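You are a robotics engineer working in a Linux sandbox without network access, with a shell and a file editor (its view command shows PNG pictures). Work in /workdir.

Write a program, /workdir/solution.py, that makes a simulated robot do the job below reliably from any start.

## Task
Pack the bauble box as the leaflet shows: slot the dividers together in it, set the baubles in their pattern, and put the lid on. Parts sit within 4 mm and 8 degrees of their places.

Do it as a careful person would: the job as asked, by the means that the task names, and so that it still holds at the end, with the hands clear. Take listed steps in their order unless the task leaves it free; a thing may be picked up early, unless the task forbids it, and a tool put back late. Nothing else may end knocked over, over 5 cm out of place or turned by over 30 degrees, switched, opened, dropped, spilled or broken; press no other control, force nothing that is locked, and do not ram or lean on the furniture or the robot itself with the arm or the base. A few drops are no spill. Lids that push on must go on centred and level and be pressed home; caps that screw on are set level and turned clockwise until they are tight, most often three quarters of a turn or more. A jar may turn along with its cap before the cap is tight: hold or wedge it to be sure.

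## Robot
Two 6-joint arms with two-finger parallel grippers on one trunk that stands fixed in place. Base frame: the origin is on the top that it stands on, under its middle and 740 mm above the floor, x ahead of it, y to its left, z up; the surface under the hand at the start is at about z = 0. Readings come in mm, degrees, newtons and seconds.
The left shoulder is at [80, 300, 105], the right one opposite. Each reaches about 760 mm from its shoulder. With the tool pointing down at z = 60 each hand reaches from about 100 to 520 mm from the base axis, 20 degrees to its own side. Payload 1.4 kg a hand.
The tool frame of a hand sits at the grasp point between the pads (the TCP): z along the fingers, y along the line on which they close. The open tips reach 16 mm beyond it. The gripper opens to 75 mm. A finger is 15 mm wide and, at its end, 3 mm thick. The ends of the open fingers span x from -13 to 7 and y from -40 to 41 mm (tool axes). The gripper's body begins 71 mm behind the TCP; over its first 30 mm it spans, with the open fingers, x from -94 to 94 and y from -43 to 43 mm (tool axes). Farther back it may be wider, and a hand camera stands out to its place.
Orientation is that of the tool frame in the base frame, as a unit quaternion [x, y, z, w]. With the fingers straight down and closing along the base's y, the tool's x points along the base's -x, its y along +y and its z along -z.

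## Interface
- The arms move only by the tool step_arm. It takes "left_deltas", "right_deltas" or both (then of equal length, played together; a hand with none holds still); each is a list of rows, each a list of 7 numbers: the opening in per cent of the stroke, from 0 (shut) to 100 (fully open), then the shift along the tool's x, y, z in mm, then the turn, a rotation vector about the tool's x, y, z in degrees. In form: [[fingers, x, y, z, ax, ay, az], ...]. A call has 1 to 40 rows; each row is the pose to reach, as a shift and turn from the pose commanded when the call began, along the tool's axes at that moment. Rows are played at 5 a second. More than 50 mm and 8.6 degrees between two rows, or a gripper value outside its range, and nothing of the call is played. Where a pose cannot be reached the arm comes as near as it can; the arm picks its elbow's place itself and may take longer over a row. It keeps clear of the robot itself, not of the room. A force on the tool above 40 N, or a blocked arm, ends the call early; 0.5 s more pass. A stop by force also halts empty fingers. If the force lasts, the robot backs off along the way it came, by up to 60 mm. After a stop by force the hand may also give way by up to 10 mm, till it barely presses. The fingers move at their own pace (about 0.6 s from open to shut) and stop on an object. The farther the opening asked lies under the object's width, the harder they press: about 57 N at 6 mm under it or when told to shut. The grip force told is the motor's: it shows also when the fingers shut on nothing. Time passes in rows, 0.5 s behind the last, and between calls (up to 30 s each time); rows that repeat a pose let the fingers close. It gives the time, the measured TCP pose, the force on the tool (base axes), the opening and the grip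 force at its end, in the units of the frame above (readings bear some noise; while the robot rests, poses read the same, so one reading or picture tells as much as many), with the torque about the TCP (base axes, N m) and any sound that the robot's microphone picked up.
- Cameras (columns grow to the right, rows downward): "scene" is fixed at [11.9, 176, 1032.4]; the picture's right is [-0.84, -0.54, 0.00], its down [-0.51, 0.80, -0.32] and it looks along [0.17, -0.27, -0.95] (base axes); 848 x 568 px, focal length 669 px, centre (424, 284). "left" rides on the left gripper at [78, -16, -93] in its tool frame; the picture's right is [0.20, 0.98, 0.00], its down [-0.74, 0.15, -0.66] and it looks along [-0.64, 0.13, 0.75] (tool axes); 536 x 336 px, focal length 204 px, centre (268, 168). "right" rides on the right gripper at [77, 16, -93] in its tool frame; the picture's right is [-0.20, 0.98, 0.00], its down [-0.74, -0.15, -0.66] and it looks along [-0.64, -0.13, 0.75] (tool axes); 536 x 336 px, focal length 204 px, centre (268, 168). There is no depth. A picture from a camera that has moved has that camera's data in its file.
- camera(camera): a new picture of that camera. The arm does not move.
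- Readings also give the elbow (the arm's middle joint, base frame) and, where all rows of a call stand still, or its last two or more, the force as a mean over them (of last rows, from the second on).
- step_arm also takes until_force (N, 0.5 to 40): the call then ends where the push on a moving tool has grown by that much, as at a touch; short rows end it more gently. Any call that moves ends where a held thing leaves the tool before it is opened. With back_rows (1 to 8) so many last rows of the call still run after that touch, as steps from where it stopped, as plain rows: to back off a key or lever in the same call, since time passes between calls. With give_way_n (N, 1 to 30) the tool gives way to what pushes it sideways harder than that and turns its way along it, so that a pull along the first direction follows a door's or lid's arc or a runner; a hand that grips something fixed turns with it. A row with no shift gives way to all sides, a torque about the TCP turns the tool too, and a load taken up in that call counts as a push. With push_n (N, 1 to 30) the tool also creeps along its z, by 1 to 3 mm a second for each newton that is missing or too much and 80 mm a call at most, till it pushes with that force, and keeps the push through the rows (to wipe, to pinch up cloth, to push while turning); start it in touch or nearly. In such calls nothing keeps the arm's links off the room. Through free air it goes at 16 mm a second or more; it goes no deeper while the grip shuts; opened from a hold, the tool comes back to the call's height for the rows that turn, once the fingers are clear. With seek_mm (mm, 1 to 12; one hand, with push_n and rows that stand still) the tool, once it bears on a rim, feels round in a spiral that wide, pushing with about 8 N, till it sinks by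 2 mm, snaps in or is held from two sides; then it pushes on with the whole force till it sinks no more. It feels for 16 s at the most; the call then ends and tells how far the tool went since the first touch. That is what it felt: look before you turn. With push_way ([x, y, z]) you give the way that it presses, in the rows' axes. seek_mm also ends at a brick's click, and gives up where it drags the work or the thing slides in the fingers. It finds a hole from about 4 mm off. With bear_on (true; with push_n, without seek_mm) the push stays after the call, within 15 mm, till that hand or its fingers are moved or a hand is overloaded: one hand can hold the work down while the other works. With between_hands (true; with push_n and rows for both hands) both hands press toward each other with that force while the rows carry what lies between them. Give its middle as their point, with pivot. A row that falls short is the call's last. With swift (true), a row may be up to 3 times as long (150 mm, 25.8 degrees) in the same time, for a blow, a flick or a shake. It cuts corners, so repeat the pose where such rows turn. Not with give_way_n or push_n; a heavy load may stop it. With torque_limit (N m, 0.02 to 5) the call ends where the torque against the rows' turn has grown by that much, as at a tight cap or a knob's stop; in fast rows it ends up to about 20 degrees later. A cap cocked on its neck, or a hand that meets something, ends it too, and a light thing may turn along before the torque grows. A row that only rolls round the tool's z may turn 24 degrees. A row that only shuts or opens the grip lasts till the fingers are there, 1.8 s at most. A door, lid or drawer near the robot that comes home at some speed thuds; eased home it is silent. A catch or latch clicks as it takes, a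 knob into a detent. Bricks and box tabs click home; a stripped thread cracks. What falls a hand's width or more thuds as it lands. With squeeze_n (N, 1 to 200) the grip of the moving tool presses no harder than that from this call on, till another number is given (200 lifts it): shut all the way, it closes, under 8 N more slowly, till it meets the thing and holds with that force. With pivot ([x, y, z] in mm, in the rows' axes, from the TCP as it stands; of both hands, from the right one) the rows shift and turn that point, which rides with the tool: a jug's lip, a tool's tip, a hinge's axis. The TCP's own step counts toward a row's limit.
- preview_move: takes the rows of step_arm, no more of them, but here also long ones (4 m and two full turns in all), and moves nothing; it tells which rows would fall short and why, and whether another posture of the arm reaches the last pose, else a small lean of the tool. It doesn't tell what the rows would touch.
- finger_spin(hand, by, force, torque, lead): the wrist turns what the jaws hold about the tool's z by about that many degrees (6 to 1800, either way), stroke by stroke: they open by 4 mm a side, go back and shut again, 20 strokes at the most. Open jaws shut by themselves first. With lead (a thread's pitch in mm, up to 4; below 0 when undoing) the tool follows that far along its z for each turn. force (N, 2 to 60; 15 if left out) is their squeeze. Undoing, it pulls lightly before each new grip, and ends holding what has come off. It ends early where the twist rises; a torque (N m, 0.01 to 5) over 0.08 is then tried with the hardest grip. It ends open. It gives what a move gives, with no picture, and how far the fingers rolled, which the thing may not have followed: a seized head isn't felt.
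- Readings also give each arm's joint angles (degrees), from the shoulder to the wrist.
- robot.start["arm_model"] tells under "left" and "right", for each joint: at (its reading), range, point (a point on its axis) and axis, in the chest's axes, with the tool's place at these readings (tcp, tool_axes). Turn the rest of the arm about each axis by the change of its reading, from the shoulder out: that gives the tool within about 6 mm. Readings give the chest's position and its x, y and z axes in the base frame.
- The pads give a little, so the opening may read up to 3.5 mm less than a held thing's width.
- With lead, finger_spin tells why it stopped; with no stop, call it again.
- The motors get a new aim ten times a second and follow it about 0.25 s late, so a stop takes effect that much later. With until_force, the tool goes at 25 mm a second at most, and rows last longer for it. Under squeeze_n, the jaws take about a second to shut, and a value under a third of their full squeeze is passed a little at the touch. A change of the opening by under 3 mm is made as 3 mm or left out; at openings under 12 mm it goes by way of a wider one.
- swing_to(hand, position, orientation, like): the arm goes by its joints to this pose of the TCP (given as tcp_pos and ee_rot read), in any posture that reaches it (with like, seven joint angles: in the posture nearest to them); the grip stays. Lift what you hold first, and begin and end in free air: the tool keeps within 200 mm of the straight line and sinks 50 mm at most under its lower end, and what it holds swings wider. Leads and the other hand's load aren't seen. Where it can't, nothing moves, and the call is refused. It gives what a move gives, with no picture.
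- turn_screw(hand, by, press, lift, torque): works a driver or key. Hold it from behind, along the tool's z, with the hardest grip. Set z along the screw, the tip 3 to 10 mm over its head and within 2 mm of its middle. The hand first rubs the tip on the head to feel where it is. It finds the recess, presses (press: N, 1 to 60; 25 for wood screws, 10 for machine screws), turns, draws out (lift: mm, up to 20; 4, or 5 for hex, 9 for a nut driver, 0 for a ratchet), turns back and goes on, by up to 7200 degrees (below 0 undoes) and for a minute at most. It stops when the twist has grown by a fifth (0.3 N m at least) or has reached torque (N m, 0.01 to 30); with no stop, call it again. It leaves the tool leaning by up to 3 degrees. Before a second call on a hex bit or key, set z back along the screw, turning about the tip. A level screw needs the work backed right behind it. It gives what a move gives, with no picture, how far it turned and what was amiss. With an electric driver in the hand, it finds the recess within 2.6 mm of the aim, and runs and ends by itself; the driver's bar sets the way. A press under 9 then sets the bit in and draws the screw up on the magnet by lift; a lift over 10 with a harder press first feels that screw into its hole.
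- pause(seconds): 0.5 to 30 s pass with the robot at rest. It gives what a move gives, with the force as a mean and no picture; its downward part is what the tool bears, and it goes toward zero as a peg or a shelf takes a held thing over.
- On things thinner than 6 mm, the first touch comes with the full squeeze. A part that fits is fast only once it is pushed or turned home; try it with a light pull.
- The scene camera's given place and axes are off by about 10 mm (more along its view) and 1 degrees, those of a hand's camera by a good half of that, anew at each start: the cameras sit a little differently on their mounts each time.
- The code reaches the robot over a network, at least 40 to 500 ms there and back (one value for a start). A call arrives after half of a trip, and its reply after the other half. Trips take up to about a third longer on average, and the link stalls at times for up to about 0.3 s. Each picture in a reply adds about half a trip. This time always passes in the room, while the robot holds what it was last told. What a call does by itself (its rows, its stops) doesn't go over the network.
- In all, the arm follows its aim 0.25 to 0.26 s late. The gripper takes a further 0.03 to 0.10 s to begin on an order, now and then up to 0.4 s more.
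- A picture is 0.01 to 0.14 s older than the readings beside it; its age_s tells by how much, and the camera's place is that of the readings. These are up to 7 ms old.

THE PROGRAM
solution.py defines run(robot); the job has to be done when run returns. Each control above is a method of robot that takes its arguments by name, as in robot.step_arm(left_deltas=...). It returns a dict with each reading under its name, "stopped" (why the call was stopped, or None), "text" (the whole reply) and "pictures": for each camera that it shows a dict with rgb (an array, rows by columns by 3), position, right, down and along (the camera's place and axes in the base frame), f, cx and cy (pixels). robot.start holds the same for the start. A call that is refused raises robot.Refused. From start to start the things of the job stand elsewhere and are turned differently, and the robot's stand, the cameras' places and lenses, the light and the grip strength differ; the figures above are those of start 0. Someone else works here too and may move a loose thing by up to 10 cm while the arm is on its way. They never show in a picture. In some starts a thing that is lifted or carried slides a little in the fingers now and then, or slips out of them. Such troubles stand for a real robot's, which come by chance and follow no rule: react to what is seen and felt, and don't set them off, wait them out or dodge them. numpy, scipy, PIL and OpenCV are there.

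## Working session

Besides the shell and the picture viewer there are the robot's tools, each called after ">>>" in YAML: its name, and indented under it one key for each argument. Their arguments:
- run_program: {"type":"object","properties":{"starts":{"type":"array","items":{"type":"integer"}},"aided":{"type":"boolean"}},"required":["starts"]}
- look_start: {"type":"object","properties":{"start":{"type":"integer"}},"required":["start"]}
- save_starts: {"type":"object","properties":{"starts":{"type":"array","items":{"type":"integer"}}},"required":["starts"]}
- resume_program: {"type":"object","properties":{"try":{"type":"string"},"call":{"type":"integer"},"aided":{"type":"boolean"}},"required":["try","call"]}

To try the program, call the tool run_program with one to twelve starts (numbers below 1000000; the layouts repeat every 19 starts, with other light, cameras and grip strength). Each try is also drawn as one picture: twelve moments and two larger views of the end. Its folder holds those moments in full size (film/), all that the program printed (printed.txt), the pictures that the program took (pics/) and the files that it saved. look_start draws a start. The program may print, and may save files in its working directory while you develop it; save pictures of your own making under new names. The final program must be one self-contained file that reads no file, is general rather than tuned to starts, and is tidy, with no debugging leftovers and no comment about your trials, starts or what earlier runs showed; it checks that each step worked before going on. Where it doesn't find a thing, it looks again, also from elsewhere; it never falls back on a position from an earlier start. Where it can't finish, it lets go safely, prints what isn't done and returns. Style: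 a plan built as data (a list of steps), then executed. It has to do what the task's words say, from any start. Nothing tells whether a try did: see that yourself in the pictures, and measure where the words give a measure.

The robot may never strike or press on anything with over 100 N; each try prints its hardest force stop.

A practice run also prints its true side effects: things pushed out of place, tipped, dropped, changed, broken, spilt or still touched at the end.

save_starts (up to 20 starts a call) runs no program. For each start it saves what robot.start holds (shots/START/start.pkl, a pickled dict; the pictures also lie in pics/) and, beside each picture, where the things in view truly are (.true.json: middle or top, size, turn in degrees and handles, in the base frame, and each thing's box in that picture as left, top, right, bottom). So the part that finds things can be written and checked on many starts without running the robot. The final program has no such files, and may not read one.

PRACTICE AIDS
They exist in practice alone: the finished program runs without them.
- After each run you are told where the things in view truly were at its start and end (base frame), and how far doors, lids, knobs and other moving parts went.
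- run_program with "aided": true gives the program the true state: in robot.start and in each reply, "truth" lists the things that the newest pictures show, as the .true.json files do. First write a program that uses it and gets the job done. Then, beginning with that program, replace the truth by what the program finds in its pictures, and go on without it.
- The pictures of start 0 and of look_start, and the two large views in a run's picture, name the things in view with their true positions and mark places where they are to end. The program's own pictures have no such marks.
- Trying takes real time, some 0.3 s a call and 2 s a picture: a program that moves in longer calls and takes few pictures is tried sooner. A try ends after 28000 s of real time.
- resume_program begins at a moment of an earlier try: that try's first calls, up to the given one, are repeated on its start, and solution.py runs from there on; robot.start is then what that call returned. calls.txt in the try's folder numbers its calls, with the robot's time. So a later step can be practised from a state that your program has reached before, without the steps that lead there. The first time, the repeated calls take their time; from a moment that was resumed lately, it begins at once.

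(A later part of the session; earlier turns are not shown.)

```bash
cd /workdir && wc -l src/*.py && cat build.sh
```

```text
   250 src/arm.py
   219 src/bauble.py
    90 src/box.py
   127 src/calib.py
   131 src/dev.py
    67 src/divider.py
    41 src/exp.py
   130 src/fit.py
   217 src/hands.py
   215 src/job.py
   177 src/kin.py
    37 src/lid.py
    41 src/plan.py
    23 src/probe.py
    50 src/solids.py
   304 src/things.py
    29 src/tips.py
   133 src/view.py
   334 src/world.py
  2615 total
#!/bin/bash
# usage: build.sh [extra files...]
cd /workdir/src; cat $(cat ORDER) > /workdir/solution.py; cd /workdir
for f in "$@"; do cat $f >> solution.py; done
python3 -m py_compile solution.py && wc -l solution.py
```

```bash
cd /workdir && cat src/job.py src/hands.py
```

```text
# The plan, and working through it.


class Step:
    """One step of the leaflet: a part, and its place in the box's frame."""

    def __init__(self, kind, colour, where, x, y, z, yaw=0.0):
        self.kind, self.colour, self.place = kind, colour, flat_pose(x, y, z, yaw)
        self.name = f"{colour} {kind.NAME} {where}"


CELLS = 2 * LANE
PLAN = [
    Step(Divider, "red", "in the first guides", 0, -LANE, BOX_FLOOR),
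    Step(Divider, "red", "in the second guides", 0, LANE, BOX_FLOOR),
    Step(Divider, "green", "in the first notches", -LANE, 0, BOX_FLOOR, 90),
    Step(Divider, "green", "in the second notches", LANE, 0, BOX_FLOOR, 90),
    Step(Bauble, "silver", "in the middle", 0, 0, IN_BOX),
    Step(Bauble, "gold", "at the first side", CELLS, 0, IN_BOX),
    Step(Bauble, "gold", "at the second side", 0, CELLS, IN_BOX),
    Step(Bauble, "gold", "at the third side", -CELLS, 0, IN_BOX),
    Step(Bauble, "gold", "at the fourth side", 0, -CELLS, IN_BOX),
    Step(Bauble, "red", "in the first corner", CELLS, CELLS, IN_BOX),
    Step(Bauble, "red", "in the second corner", -CELLS, CELLS, IN_BOX),
    Step(Bauble, "red", "in the third corner", -CELLS, -CELLS, IN_BOX),
    Step(Bauble, "red", "in the fourth corner", CELLS, -CELLS, IN_BOX),
    Step(Lid, "pink", "on the box", 0, 0, LID_SEAT),
]
TRIES = 8


def choose(world, step):
    """A loose part for a step, freshly looked at."""
    for _ in range(6):
        if not world.search(lambda: world.known(step.kind, step.colour)):
            break
        known, goal = world.known(step.kind, step.colour), apply(world.box, step.place[:3, 3])
        strays = [thing for thing in known if world.in_box(thing.place)]
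        thing = min(strays or known, key=lambda thing: 1000 * thing.failures + np.linalg.norm(thing.place - goal))
        if world.inspect(thing):
            return thing
    raise Failure(f"no {step.colour} {step.kind.NAME} is to be found")


def awkward(world, bauble, grasp):
    """Whether a bauble had better be moved into a dimple before it is taken by its cap."""
    strained = grasp is None or (grasp.cost > 15.0 and world.rest_height(bauble.place) != IN_DIMPLE)
    return not world.in_box(bauble.place) and (strained or bauble.tilt > 20.0)


def relay(world, bauble, goal):
    """Moves a bauble into an empty dimple, turning its cap up on the way; false if there is no such move."""
    others = [thing.place for thing in world.loose if thing is not bauble]
    dimples = [dimple for dimple in world.dimples if all(np.linalg.norm(dimple - place) > 30 for place in others)]
    for grasp, dimple in plan_relay(world, bauble, goal, dimples)[:4]:
        if np.linalg.norm(dimple - bauble.place) > 10.0:
            dimple = empty_dimple(world.look_at(dimple, (170, 200, 240)), dimple)
        if dimple is not None:
            pick(world, grasp)
            pose, _ = righting(world, grasp.arm, bauble, grasp.in_hand[:3, 2], dimple + 0.5 * UP)
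            put_down(world, grasp, moved(pose, dimple + 0.5 * UP - apply(pose, grasp.in_hand[:3, 3])))
            return True
    return False


def fetch(world, step):
    """Gets a step's part into a hand that can also set it in its place."""
    thing = choose(world, step)
    for _ in range(4):
        goal = world.box @ step.place
        grasp = plan_grasp(world, thing, goal)
        if step.kind is Bauble and awkward(world, thing, grasp) and relay(world, thing, goal):
            if not world.inspect(thing):
                break
        elif grasp is not None:
            pick(world, grasp)
            return grasp
        else:
            break
    thing.failures += 1
    raise Failure(f"no hand can take the {step.colour} {step.kind.NAME} to its place")


def deliver(world, step, grasp):
    """Sets a held part in its place, or back where it came from if that can't be done."""
    unconfirmed = None
    for _ in range(4):
        put = bring_over(world, grasp, step.place)
        if put is None:
            break
        aimed = world.box[:3, 3]
        if step.kind.set_in(grasp.arm, put):
            still = unconfirmed is not None and np.linalg.norm(aimed - unconfirmed) < 6.0
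            if still or step.kind is not Divider or world.box_stays(grasp.look()):
                world.packed[step] = grasp.thing
                return let_go(grasp)
            unconfirmed = aimed
        rise(grasp.arm)
    put_back(world, grasp)
    raise Failure("it doesn't go in")


def check(world, step):
    """Looks whether a part sits in its place; if it doesn't, it counts as loose again, unless it is past helping."""
    world.done.discard(step)
    thing = world.packed[step]
    thing.askew = not thing.sits(world, step.place)
    if thing.askew and not thing.past_helping():
        world.loose.append(world.packed.pop(step))
        thing.failures += 1
        raise Failure(f"the {step.name} doesn't sit right")
    world.done.add(step)


def right_baubles(world):
    """Rolls the baubles that lean in the box back up."""
    for bauble in [thing for thing in world.loose if isinstance(thing, Bauble) and world.in_box(thing.place)]:
        for _ in range(4):
            if bauble.past_helping() or not world.inspect(bauble) or bauble.tilt < 10.0:
                break
            roll_back(world, bauble)
            bauble.askew = False


def do(world, step):
    """Gets a step's part into its place and checks it. Before the box is shut, all baubles are checked again."""
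    if not world.held():
        right_baubles(world)
    lodgers = [thing for thing in world.known(step.kind, step.colour)
               if world.lies_at(thing, step) and (thing.past_helping() or not thing.askew)]
    if world.held():
        deliver(world, step, world.held())
    elif lodgers and step not in world.packed:
        world.loose.remove(lodgers[0])
        world.packed[step] = lodgers[0]
    elif step not in world.packed:
        for earlier in PLAN if step.kind is Lid else ():
            if earlier.kind is Bauble:
                check(world, earlier)
        deliver(world, step, fetch(world, step))
    check(world, step)


def next_step(world):
    """The first step that isn't done; but a part in the hand, or one that has fallen into the box, comes first."""
    steps = [step for step in PLAN if step not in world.done]
    strays = [thing for thing in world.loose if world.in_box(thing.place)]
    for thing in [world.held().thing] if world.held() else strays:
        own = [step for step in steps if isinstance(thing, step.kind) and step.colour == thing.colour]
        if own and steps[0].kind is own[0].kind and steps[0] not in world.packed:
            return min(own, key=lambda step: not world.lies_at(thing, step))
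    return steps[0]


def recover(world, keep_hold):
    """Gets the hands up and away, and looks for what has slipped out of them."""
    for arm in world.arms.values():
        if arm.held:
            arm.set_grip(0.0)
        if arm.held and not arm.held.holding():
            arm.held.thing.lay(arm.pose @ arm.held.in_hand)
            world.lose(arm.held.thing)
            arm.held, world.disturbed = None, True
        if not arm.held and arm.grip == 0.0:
            arm.set_grip(max(arm.opening + 6.0, 18.0))
        rise(arm)
    if world.held() and not keep_hold:
        put_back(world, world.held())
    for arm in world.arms.values():
        if not arm.held:
            world.park(arm)
    if world.disturbed:
        world.look_at_box()
        world.search(world.all_known)
        world.disturbed = False


def work(world):
    """Works through the plan; a step that fails is tried again, from a safe posture."""
    failures, in_a_row = collections.Counter(), 0
    while len(world.boards) == 2 and len(world.done) < len(PLAN) and max(failures.values(), default=0) < TRIES:
        step = next_step(world)
        try:
            if in_a_row:
                recover(world, keep_hold=in_a_row % 3 > 0)
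                step = next_step(world)
            do(world, step)
            in_a_row = 0
        except (Failure, world.robot.Refused) as trouble:
            print(f"{step.name}: {trouble}")
            failures[step], in_a_row = failures[step] + 1, in_a_row + 1


def leave(world):
    """Sets down what is still held, and takes the hands away."""
    if world.held():
        put_back(world, world.held())
    for arm in world.arms.values():
        rise(arm)
        world.park(arm)


def run(robot):
    world = World(robot, PLAN)
    for stage in (World.survey, work, leave):
        for _ in range(3):
            try:
                stage(world)
                break
            except (Failure, robot.Refused) as trouble:
                print(trouble)
    undone = [step.name for step in PLAN if step not in world.done or world.packed[step].askew]
    print("Not done: " + "; ".join(undone) if undone else "The box is packed.")


# Picking up and setting down.

ROUND_THE_BALL = Jaws(50.0, 46.0, 10, 30.0, 44.0)


class Grasp:
    """An arm's grasp on a part: first as planned, then as held."""

    def __init__(self, arm, thing, pose, jaws, cost):
        self.arm, self.thing, self.jaws, self.cost = arm, thing, jaws, cost
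        self.in_hand, self.origin = inverse(pose) @ thing.pose, thing.pose

    def balls(self):
        return np.c_[apply(self.in_hand, self.thing.COVER[:, :3]), self.thing.COVER[:, 3]]

    def holding(self):
        return self.jaws.least < self.arm.opening < self.jaws.most

    def look(self):
        """A picture with the part in the hand, which also tells how it sits there now."""
        view = self.arm.look()
        if not self.holding():
            raise Failure(f"{self.thing.name} has slipped out")
        self.in_hand = self.thing.in_hand(view, self.in_hand)
        view.hide(apply(view.tool @ self.in_hand, self.thing.CORNERS))
        return view


def plan_grasp(world, thing, goal):
    """The best grasp that takes a part from where it is to a goal, or None."""
    (holds, costs), grasps = thing.holds(), []
    takes, puts = (pose @ thing.SAME[:, None] @ holds for pose in (thing.pose, goal))
    jaws = thing.JAWS._replace(open=thing.JAWS.release - 2.0) if world.in_box(thing.place) else thing.JAWS
    for arm in world.arms.values():
        solids = world.beside(arm, thing)
        total = effort(arm, takes, thing.lift(thing.pose), solids, jaws.open) + costs + thing.shunned(takes)
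        if np.isfinite(total.min()):
            total += effort(arm, puts, thing.lift(goal), solids, jaws.release).min(axis=0)
            grasps.append(Grasp(arm, thing, takes[np.unravel_index(np.argmin(total), total.shape)], jaws, total.min()))
    return min((grasp for grasp in grasps if np.isfinite(grasp.cost)), key=lambda grasp: grasp.cost, default=None)


def round_the_ball(world, arm, bauble, centre, opening, depths=(9.0,)):
    """Tool poses with the fingers on both sides of a ball, so far beyond the TCP, and their costs."""
    heading, pitch, depth = grid(range(0, 360, 10), range(-45, 56, 5), depths)
    turn = hand_turn(heading, pitch)
    poses = frame(turn, centre - turn[..., 2] * depth[:, None])
    costs = effort(arm, poses, bauble.lift(frame(None, centre)), world.beside(arm, bauble), opening)
    return poses, costs + (pitch / 30) ** 2 + 2.0 * (depth - min(depths))


def righting(world, arm, bauble, caps, dimple):
    """For caps given in the tool frame, the best tool pose at a dimple and its cost, with the tilt that is left."""
    poses, costs = round_the_ball(world, arm, bauble, dimple, ROUND_THE_BALL.release)
    total = costs + 1.5 * np.degrees(np.arccos(np.clip(caps @ poses[:, 2, :3].T, -1, 1)))
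    return poses[np.argmin(total, axis=-1)], total.min(axis=-1)


def plan_relay(world, bauble, goal, dimples):
    """A grasp round a bauble, and the dimple to set it into, more upright and in reach for its way to the goal."""
    start, options, jaws = bauble.pose, [], ROUND_THE_BALL
    takes = {arm: round_the_ball(world, arm, bauble, bauble.place, jaws.open, (9.0, 13.0))
             for arm in world.arms.values()}
    for dimple in dimples:
        bauble.pose = frame(None, dimple)
        onward = plan_grasp(world, bauble, goal)
        bauble.pose = start
        for arm, (poses, costs) in takes.items():
            caps = bauble.axis @ poses[:, :3, :3]
            total = costs + righting(world, arm, bauble, caps, dimple)[1] + 300.0 * ramp(np.abs(caps[:, 1]), 0.55, 1.0)
            total += bauble.shunned(poses) + (onward.cost if onward else 100.0)
            options.append((Grasp(arm, bauble, poses[np.argmin(total)], jaws, total.min()), dimple))
    return sorted((option for option in options if np.isfinite(option[0].cost)), key=lambda option: option[0].cost)


def rise(arm):
    """Lifts a hand straight up until it is above everything, or as far as it can go."""
    balls = arm.balls(arm.opening)
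    wanted = ALL_BELOW + 4.0 - (apply(arm.pose, balls[:, :3])[:, 2] - balls[:, 3]).min()
    for height in np.arange(wanted, 2.0, -6.0):
        if arm.margin(arm.chain.solve(arm.above(arm.pose, height))) > 0.0:
            if not arm.line(arm.above(arm.pose, height), pace=10, free=False):
                raise Failure(f"the {arm.side} arm stopped: {arm.stopped}")
            return


def come_down(arm, pose, *stations):
    """Lowers the tool onto a pose, lining it up at these heights above it; false if something is in the way."""
    for height in (*stations, 0.0):
        stage = arm.above(pose, height)
        arm.line(stage, pace=9 if height else 5, free=height > 12.0)
        if arm.pose[2, 3] > stage[2, 3] + 8.0:
            return False
        arm.settle(stage, *((0.8, 2.5, 3) if height else (0.9, 1.5, 2)))
    return np.linalg.norm(arm.pose[:3, 3] - pose[:3, 3]) < 5.5


def pick(world, grasp):
    """Takes a part up, after a last look at it from just above."""
    arm, thing = grasp.arm, grasp.thing
    arm.grip = grasp.jaws.open
    world.go(arm, arm.above(thing.pose @ inverse(grasp.in_hand), thing.lift(thing.pose)))
    view = arm.look()
    if not thing.refit(world, view) and thing.missing(view, world.around(thing)):
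        world.lose(thing)
        raise Failure(f"{thing.name} is gone")
    shift = thing.place - grasp.origin[:3, 3]
    if np.linalg.norm(shift) > 8.0 or angle_between(grasp.origin[:3, 2], thing.pose[:3, 2]) > 12.0:
        raise Failure(f"{thing.name} doesn't lie as it did")
    pose = moved(grasp.origin @ inverse(grasp.in_hand), shift)
    thing.tried.append(pose)
    thing.lay(thing.pose)
    if not come_down(arm, pose, 20.0 if world.in_box(thing.place) else 14.0):
        raise Failure(f"the fingers don't get down to {thing.name}")
    arm.set_grip(0.0, squeeze_n=grasp.jaws.squeeze)
    if not grasp.holding():
        raise Failure(f"the fingers missed {thing.name}")
    grasp.origin, grasp.in_hand = thing.pose, thing.clamped(inverse(arm.pose) @ thing.pose)
    arm.held = grasp
    world.loose.remove(thing)
    thing.tried.pop()
    grasp.look()
    arm.line(arm.above(arm.pose, thing.lift(thing.pose)), pace=10, free=False)
    if not grasp.holding():
        raise Failure(f"{thing.name} has slipped out")


def roll_back(world, bauble):
    """Rolls a bauble that leans in its cell toward upright, with a stroke of the shut fingertips over its ball."""
    way, turn = -unit(bauble.axis * [1, 1, 0]), hand_turn(*grid(range(0, 360, 10), (10, 20, 30)))
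    starts = frame(turn, bauble.place + 2.0 * way + (BALL - 2.5) * UP - turn @ (FINGER_END * [1, 0, 1]))
    stroke = min(0.55 * bauble.tilt, 14.0) * (way - 0.2 * UP)
    ends = np.array([starts, moved(starts, stroke)])
    costs = {arm: effort(arm, ends, 36.0, world.beside(arm, bauble), 0.0).sum(axis=0) + 5.0 * turn[..., 0] @ way
             for arm in world.arms.values()}
    arm = min(costs, key=lambda arm: costs[arm].min())
    if not np.isfinite(costs[arm].min()):
        raise Failure(f"no hand can reach {bauble.name}")
    start, seen = starts[np.argmin(costs[arm])], bauble.place
    arm.grip = 0.0
    world.go(arm, arm.above(start, 36.0))
    bauble.refit(world, arm.look())
    start = moved(start, bauble.place - seen)
    come_down(arm, start, 12.0)
    arm.line(moved(start, stroke), pace=2, free=False)
    bauble.lay(bauble.pose)
    rise(arm)


def bring_over(world, grasp, place):
    """Brings a held part above its place in the box, and gives the tool pose that sets it there."""
    arm, thing = grasp.arm, grasp.thing
    for _ in range(5):
        goal = world.box @ place
        puts = goal @ thing.SAME @ inverse(grasp.in_hand)
        costs = effort(arm, puts, thing.lift(goal), world.beside(arm), grasp.jaws.release)
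        if not np.isfinite(costs.min()):
            return None
        way = np.argmin(costs + 0.5 * travel(arm.joints, arm.chain.solve(puts)))
        world.go(arm, arm.above(puts[way], thing.lift(goal)))
        box = world.see_box(grasp.look())
        if box is None:
            world.look_at_box()
            continue
        goal = frame((world.box @ place)[:3, :3], apply(box, place[:3, 3]))
        put = goal @ thing.SAME[way] @ inverse(grasp.in_hand)
        if (strides([puts[way], put]) < [4.0, 8.0]).all():
            return put
    raise Failure("the box doesn't keep still under the hand")


def wiggle(arm, pose, radius):
    """Feels round in a small circle, bearing lightly on what is in the way, and goes on down to a pose."""
    middle = moved(pose, max(arm.pose[2, 3] - 5.0 - pose[2, 3], 0.0) * UP)
    arm.line(*[moved(middle, radius * rz(angle)[:, 0]) for angle in range(0, 361, 60)], pose, pace=4, free=False)


def slide_home(arm, put, free_height, stages, force, slack):
    """Lowers a part that has to find its way in; false if it stays caught above its place."""
    arm.line(arm.above(put, free_height))
    arm.settle(arm.above(put, free_height), 0.6, 2.5, 4)
    for height in stages:
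        stage = arm.above(put, height)
        arm.line(stage, pace=4, free=False)
        for radius in (1.5, 2.5, 4.0, None):
            if arm.pose[2, 3] < stage[2, 3] + 4.0:
                break
            if radius is None:
                return False
            wiggle(arm, stage, radius)
    arm.line(put, pace=4, free=False)
    return arm.press(force)[2, 3] < put[2, 3] + slack


def let_go(grasp):
    grasp.arm.set_grip(grasp.jaws.release)
    grasp.arm.held = None
    rise(grasp.arm)


def put_down(world, grasp, pose):
    """Sets a held part down outside the box, with the tool at a pose."""
    arm, thing = grasp.arm, grasp.thing
    world.go(arm, arm.above(pose, thing.lift(pose @ grasp.in_hand)))
    centre = apply(pose, grasp.in_hand[:3, 3])
    grasp.look()
    pose = moved(pose, centre - apply(pose, grasp.in_hand[:3, 3]))
    thing.set_down(arm, pose)
    thing.lay(arm.pose @ grasp.in_hand)
    world.loose.append(thing)
    let_go(grasp)


def put_back(world, grasp):
    put_down(world, grasp, grasp.origin @ inverse(grasp.in_hand))
```

```bash
cd /workdir && cat src/things.py
```

```text
# The parts: how each kind is seen, held, set in and checked.

Jaws = collections.namedtuple("Jaws", "open release squeeze least most")


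class Thing:
    """A part of the job at the pose where it was last seen. A hold is a tool pose in the part's own frame."""

    HEADROOM = 4.0

    def __init__(self, colour, pose, doubt=0.0):
        self.colour, self.pose, self.doubt, self.failures, self.tried = colour, pose, doubt, 0, []
        self.name, self.askew = f"the {colour} {self.NAME}", False

    @property
    def place(self):
        return self.pose[:3, 3]

    def merge(self, other):
        """Takes in another sighting of the same part; true if it has moved."""
        shifted = np.linalg.norm(other.place - self.place) > 3.0 + 2.0 * (self.doubt + other.doubt)
        if shifted or other.doubt < 1.3 * self.doubt:
            self.pose, self.doubt = other.pose, other.doubt
        return shifted

    def lay(self, pose):
        self.pose, self.doubt = pose, 3.0

    def lift(self, pose):
        """How far the part has to rise from a pose to pass over everything."""
        return ALL_BELOW + self.HEADROOM - (apply(pose, self.COVER[:, :3])[..., 2] - self.COVER[:, 3]).min(axis=-1)

    def shunned(self, poses):
        """A cost for tool poses that are turned much like those with which it couldn't be taken."""
        likeness = (np.sum(poses[..., :3, :3] * old[:3, :3], axis=(-1, -2)) for old in self.tried)
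        return sum(40.0 * ramp(value, 2.85, 3.0) for value in likeness)

    def past_helping(self):
        return self.failures + len(self.tried) >= 5

    def missing(self, view, solids):
        """Whether the picture shows its place without it."""
        spots, eye = apply(self.pose, self.SPOTS), view.pose[:3, 3]
        pixels = view.project(spots)
        sight = view.clear(pixels) & (solids.gaps(np.linspace(spots, eye, 60)[1:]) > 0).all(axis=0)
        if np.linalg.norm(self.place - eye) > 400 or sight.mean() < 0.6:
            return False
        return sample(cv2.dilate(view.shade(self.colour), np.ones((5, 5), np.uint8)), pixels)[sight].mean() < 0.15

    def sights(self):
        return -UP[None]

    def sure(self):
        return True

    def clamped(self, in_hand):
        return in_hand

    @staticmethod
    def set_down(arm, pose):
        return come_down(arm, pose, 14.0)


class Divider(Thing):
    NAME, JAWS, DISTANCES = "divider", Jaws(30.0, 14.0, 200, 0.6, 6.0), (190, 230, 280)
    SAME = frame(rz([0.0, 180.0]))
    COVER = np.array([[x, 0, z, 6] for x in np.linspace(-63, 63, 7) for z in (6, 34)], float)
    CORNERS = grid((-DIVIDER_HALF, DIVIDER_HALF), (-DIVIDER_THICK, DIVIDER_THICK), (0, DIVIDER_HEIGHT)).T
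    SPOTS = grid((-55, -40, -8, 8, 40, 55), (0,), (24, 34)).T

    @classmethod
    def find(cls, world, view, colour):
        return [cls(colour, levelled(fit.place, GROOVE_FLOOR), np.linalg.norm(fit.pose[:3, 3]) / 200)
                for fit in find_dividers(view, colour, world.open_ground(view, cls))]

    @staticmethod
    def solids(pose):
        return [block(pose, (DIVIDER_HALF, DIVIDER_THICK), DIVIDER_HEIGHT)]

    def sights(self):
        return np.array([unit(side * 0.75 * self.pose[:3, 1] - UP) for side in (-1, 1)])

    def edge_on(self, view):
        return abs(unit(apply(inverse(self.pose), view.pose[:3, 3]))[1]) < 0.3

    def missing(self, view, solids):
        return not self.edge_on(view) and super().missing(view, solids)

    def refit(self, world, view):
        """Measures the part anew in a close picture; false if that fails."""
        if self.edge_on(view):
            return False
        if world.in_box(self.place):
            return self.fit_top(view)
        fit = fit_standing_divider(view, self.pose, self.colour, (5, 3, 2), 5.0)
        if fit is not None:
            self.pose = levelled(fit.place, GROOVE_FLOOR)
        return fit is not None

    def fit_top(self, view):
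        """Measures it by its top edge alone, as in the box, where it is free only in height."""
        guess = inverse(view.pose) @ self.pose
        top = [edge for edge in divider_edges(self.colour, 0.0)(guess) if edge.out[2] > 0]
        fit = Fit(view, guess, top, [0.1, 4.0, 0.1, 0.1, 0.1, 8.0], (9, 4, 2), view.covered())
        if fit.support > 0.5:
            self.pose = fit.place
        return fit.support > 0.5

    @staticmethod
    def holds():
        """Holds by the top edge, and their costs: the camera should have the near end in sight."""
        pitch, along = grid(range(-25, 51, 5), range(-12, 13, 4))
        turn = hand_turn(0 * pitch, pitch)
        holds = frame(turn, np.c_[along, 0 * along, 23 + 0 * along] - turn @ [1.0, 0.0, 16.0])
        near_end = apply(inverse(holds), [-DIVIDER_HALF, 0, 25])[:, 0]
        return holds, np.abs(pitch - 8) / 8 + 5 * ramp(near_end, 58, 72)

    def clamped(self, in_hand):
        """The pads lay a flat part into their own plane."""
        normal = in_hand[:3, 1]
        onto = np.array([0.0, np.sign(normal[1]), 0.0])
        return frame(rot(unit(np.cross(normal, onto)) * angle_between(normal, onto)) @ in_hand[:3, :3],
                     in_hand[:3, 3] * [1, 0, 1])

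    def in_hand(self, view, guess):
        """The held part in the tool frame, as the hand's picture has it."""
        seen = fit_held_divider(view, guess, self.colour, [0.5, 6.0, 0.4, 6.0, 0.4, 3.0])
        slid = seen is not None and (np.abs(offset_from(guess, seen)[[1, 3, 5]]) > [3.0, 2.5, 4.5]).any()
        return self.clamped(seen) if slid and (view.tool @ guess)[2, 3] > BOARD_TOP else guess

    @staticmethod
    def set_down(arm, pose):
        return slide_home(arm, pose, 16.0, (3.0,), 4.0, 6.0)

    @staticmethod
    def set_in(arm, put):
        return slide_home(arm, put, 55.0, (43.0, 29.0, 10.0), 7.0, 7.0)

    def sits(self, world, place):
        """Whether its top edge runs where it should."""
        ends, earlier = np.outer([-1, 1], [60.0 if self.colour == "red" else LANE, 0, 0]), []
        for _ in range(3):
            self.pose = place
            view, box = world.look_at_box(apply(place, DIVIDER_HEIGHT * UP), (200, 240, 290), self.sights(), earlier)
            earlier.append(view.sight)
            self.pose = box @ place
            if self.fit_top(view) and np.abs(apply(inverse(box @ place) @ self.pose, ends)[:, 2]).max() < 3.5:
                return True
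        return False


class Bauble(Thing):
    NAME, JAWS, DISTANCES = "bauble", Jaws(22.0, 18.0, 12, 5.0, 13.0), (150, 175, 200, 240, 290)
    SAME = frame(rz(np.arange(0.0, 360.0, 10.0)))
    COVER = np.array([[0, 0, 0, BALL]], float)
    CORNERS = (BALL + 1) * unit(grid(*[(-1, -0.4, 0.4, 1)] * 3).T)
    SPOTS, UNDER_FINGERS = grid(*[(-7, 7)] * 3).T, 19.8

    def __init__(self, colour, pose, doubt):
        super().__init__(colour, pose, doubt)
        self.evidence = np.zeros(len(CAP_AXES))

    @classmethod
    def find(cls, world, view, colour):
        return [cls(colour, frame(None, sphere.centre), sphere.doubt / 2)
                for sphere in find_spheres(view, colour, world.open_ground(view, cls)) if world.rested(sphere)]

    @property
    def axis(self):
        return self.pose[:3, 2]

    def merge(self, other):
        turn, shifted = self.pose[:3, :3], super().merge(other)
        self.pose = frame(turn, self.place)
        if shifted:
            self.lay(other.pose)
        return shifted

    def lay(self, pose):
        super().lay(pose)
        self.evidence = np.zeros(len(CAP_AXES))

    @staticmethod
    def solids(pose):
        return [ball(pose[:3, 3], BALL), ball(apply(pose, 19.5 * UP), 6.0)]

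    @property
    def tilt(self):
        return angle_between(self.axis, UP)

    def sights(self):
        """From above at first; then toward the cap, which can be placed well only against the ball."""
        return -unit(1.1 * UP + self.axis)[None]

    def refit(self, world, view):
        """Measures its place, and adds to the evidence on where its cap points."""
        sphere, boxed = Sphere(view, self.place, self.colour, 0.3, hidden=world.hider(view)), world.in_box(self.place)
        if world.rested(sphere):
            self.merge(Bauble(self.colour, frame(None, sphere.centre), sphere.doubt / 2))
        elif boxed and occupant(view, self.place, world.hider(view)) == self.colour:
            sphere.centre = self.place
        else:
            return False
        if not boxed or angle_between(sphere.ray, -UP) < 30.0:
            self.evidence = self.evidence + cap_evidence(sphere, 24.0 if boxed else 34.0, boxed)
        axis = best_axis(self.evidence) if self.evidence.any() else self.axis
        upright = angle_between(axis, UP) < (5.0 if world.rest_height(self.place) == IN_DIMPLE else 15.0)
        self.pose, self.doubt = frame(turn_onto(UP if upright else axis), sphere.centre), sphere.doubt / 2
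        return True

    def sure(self):
        return self.evidence.max() > 1.7

    @staticmethod
    def holds():
        """Holds by the cap, with the fingers' corners down on the ball, and their costs."""
        pitch = np.arange(10.0, 56.0, 5.0)
        back, height = np.interp(pitch, [30, 45, 55], [4.7, 2.8, 1.0]), np.interp(pitch, [15, 25], [17.2, 16.7])
        turn = hand_turn(0 * pitch, pitch)
        holds = frame(turn, np.c_[-back, 0 * back, height] - turn @ (FINGER_END * [1, 0, 1]))
        return holds, ((pitch - 15) / 8) ** 2

    def in_hand(self, view, guess):
        centre = apply(view.tool, guess[:3, 3])
        sphere = Sphere(view, centre, self.colour, 0.3)
        if sphere.support < 0.5 or sphere.filled < 0.5:
            return guess
        along = (centre - sphere.free) @ sphere.ray * sphere.doubt ** 2 / (sphere.doubt ** 2 + 1.0)
        if view.opening < self.JAWS.most:
            spoke = sphere.free + along * sphere.ray - apply(view.tool, FINGER_END * [1, 0, 1])
            short = (self.UNDER_FINGERS - np.linalg.norm(spoke)) / max(unit(spoke) @ sphere.ray, 0.4)
            along += 0.3 * np.clip(short, -3, 3)
        return frame(guess[:3, :3], apply(inverse(view.tool), sphere.free + along * sphere.ray))

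    @staticmethod
    def set_in(arm, put):
        return come_down(arm, moved(put, 1.0 * UP), 42.0, 10.0)

    def sits(self, world, place):
        """Whether its cap stands up over the middle of its cell."""
        evidence, earlier = 0.0, []
        for _ in range(3):
            view, box = world.look_at_box(place[:3, 3], self.DISTANCES, earlier=earlier)
            earlier.append(view.sight)
            self.lay(box @ place)
            sphere = Sphere(view, self.place, self.colour)
            sphere.centre = self.place
            evidence = evidence + cap_evidence(sphere, 16.0, True)
            if evidence.max() > 1.5 and CAP_MIDDLE * np.linalg.norm(best_axis(evidence)[:2]) < 3.4:
                return True
        return False


class Lid(Thing):
    NAME, JAWS, DISTANCES = "lid", Jaws(44.0, 36.0, 40, 18.0, 27.0), (220, 260, 310)
    SAME, HEADROOM = frame(rz([0.0, 90.0, 180.0, 270.0])), 38.0
    COVER = np.array([[x, y, 10, 10] for x in np.linspace(-67, 67, 5) for y in np.linspace(-67, 67, 5)], float)
    CORNERS = np.vstack([[KNOB_HEIGHT * UP + KNOB * grid(*[(-1, 1)] * 3).T],
                         apply(SAME, grid((LID_WINDOW, LID_HALF), (-LID_HALF, LID_HALF), (0, LID_TOP)).T),
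                         apply(SAME, grid((0, LID_HALF), (-RIBBON, RIBBON), (LID_TOP - 2, LID_TOP)).T)])
    SPOTS = apply(SAME, [[68, y, LID_TOP] for y in (-50, -25, 25, 50)]).reshape(-1, 3)

    @classmethod
    def find(cls, world, view, colour):
        fit = find_lid(view)
        return [] if fit is None else [cls(colour, fit.place, np.linalg.norm(fit.pose[:3, 3]) / 200)]

    @staticmethod
    def solids(pose):
        return [block(pose, (LID_HALF, LID_HALF), LID_TOP), ball(apply(pose, KNOB_HEIGHT * UP), KNOB)]

    def refit(self, world, view):
        fit = fit_lid(view, self.pose, (4, 4, 6, 10, 10, 6))
        if fit is not None:
            self.pose = fit.place
        return fit is not None

    @staticmethod
    def holds():
        """Holds by the knob, and their costs."""
        heading, pitch = grid(range(0, 90, 10), range(0, 41, 5))
        turn = hand_turn(heading, pitch)
        return frame(turn, KNOB_HEIGHT * UP - turn @ [0.0, 0.0, 8.0]), pitch / 6

    def in_hand(self, view, guess):
        fit = fit_lid(view, view.tool @ guess, (6, 6, 6, 5, 5, 5))
        return guess if fit is None else inverse(view.tool) @ fit.place

    @staticmethod
    def set_in(arm, put):
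        return slide_home(arm, put, 22.0, (10.0,), 22.0, 4.0)

    def sits(self, world, place):
        """Whether it lies level, as deep as it goes."""
        self.pose, earlier = world.box @ place, []
        for _ in range(3):
            view = world.look_at(apply(self.pose, LID_TOP * UP), self.DISTANCES, earlier=earlier)
            earlier.append(view.sight)
            if self.refit(world, view):
                corners = apply(self.pose @ self.SAME, [LID_HALF, LID_HALF, 0.0])[:, 2] - place[2, 3]
                return np.abs(corners).max() < 3.5
        return False
```

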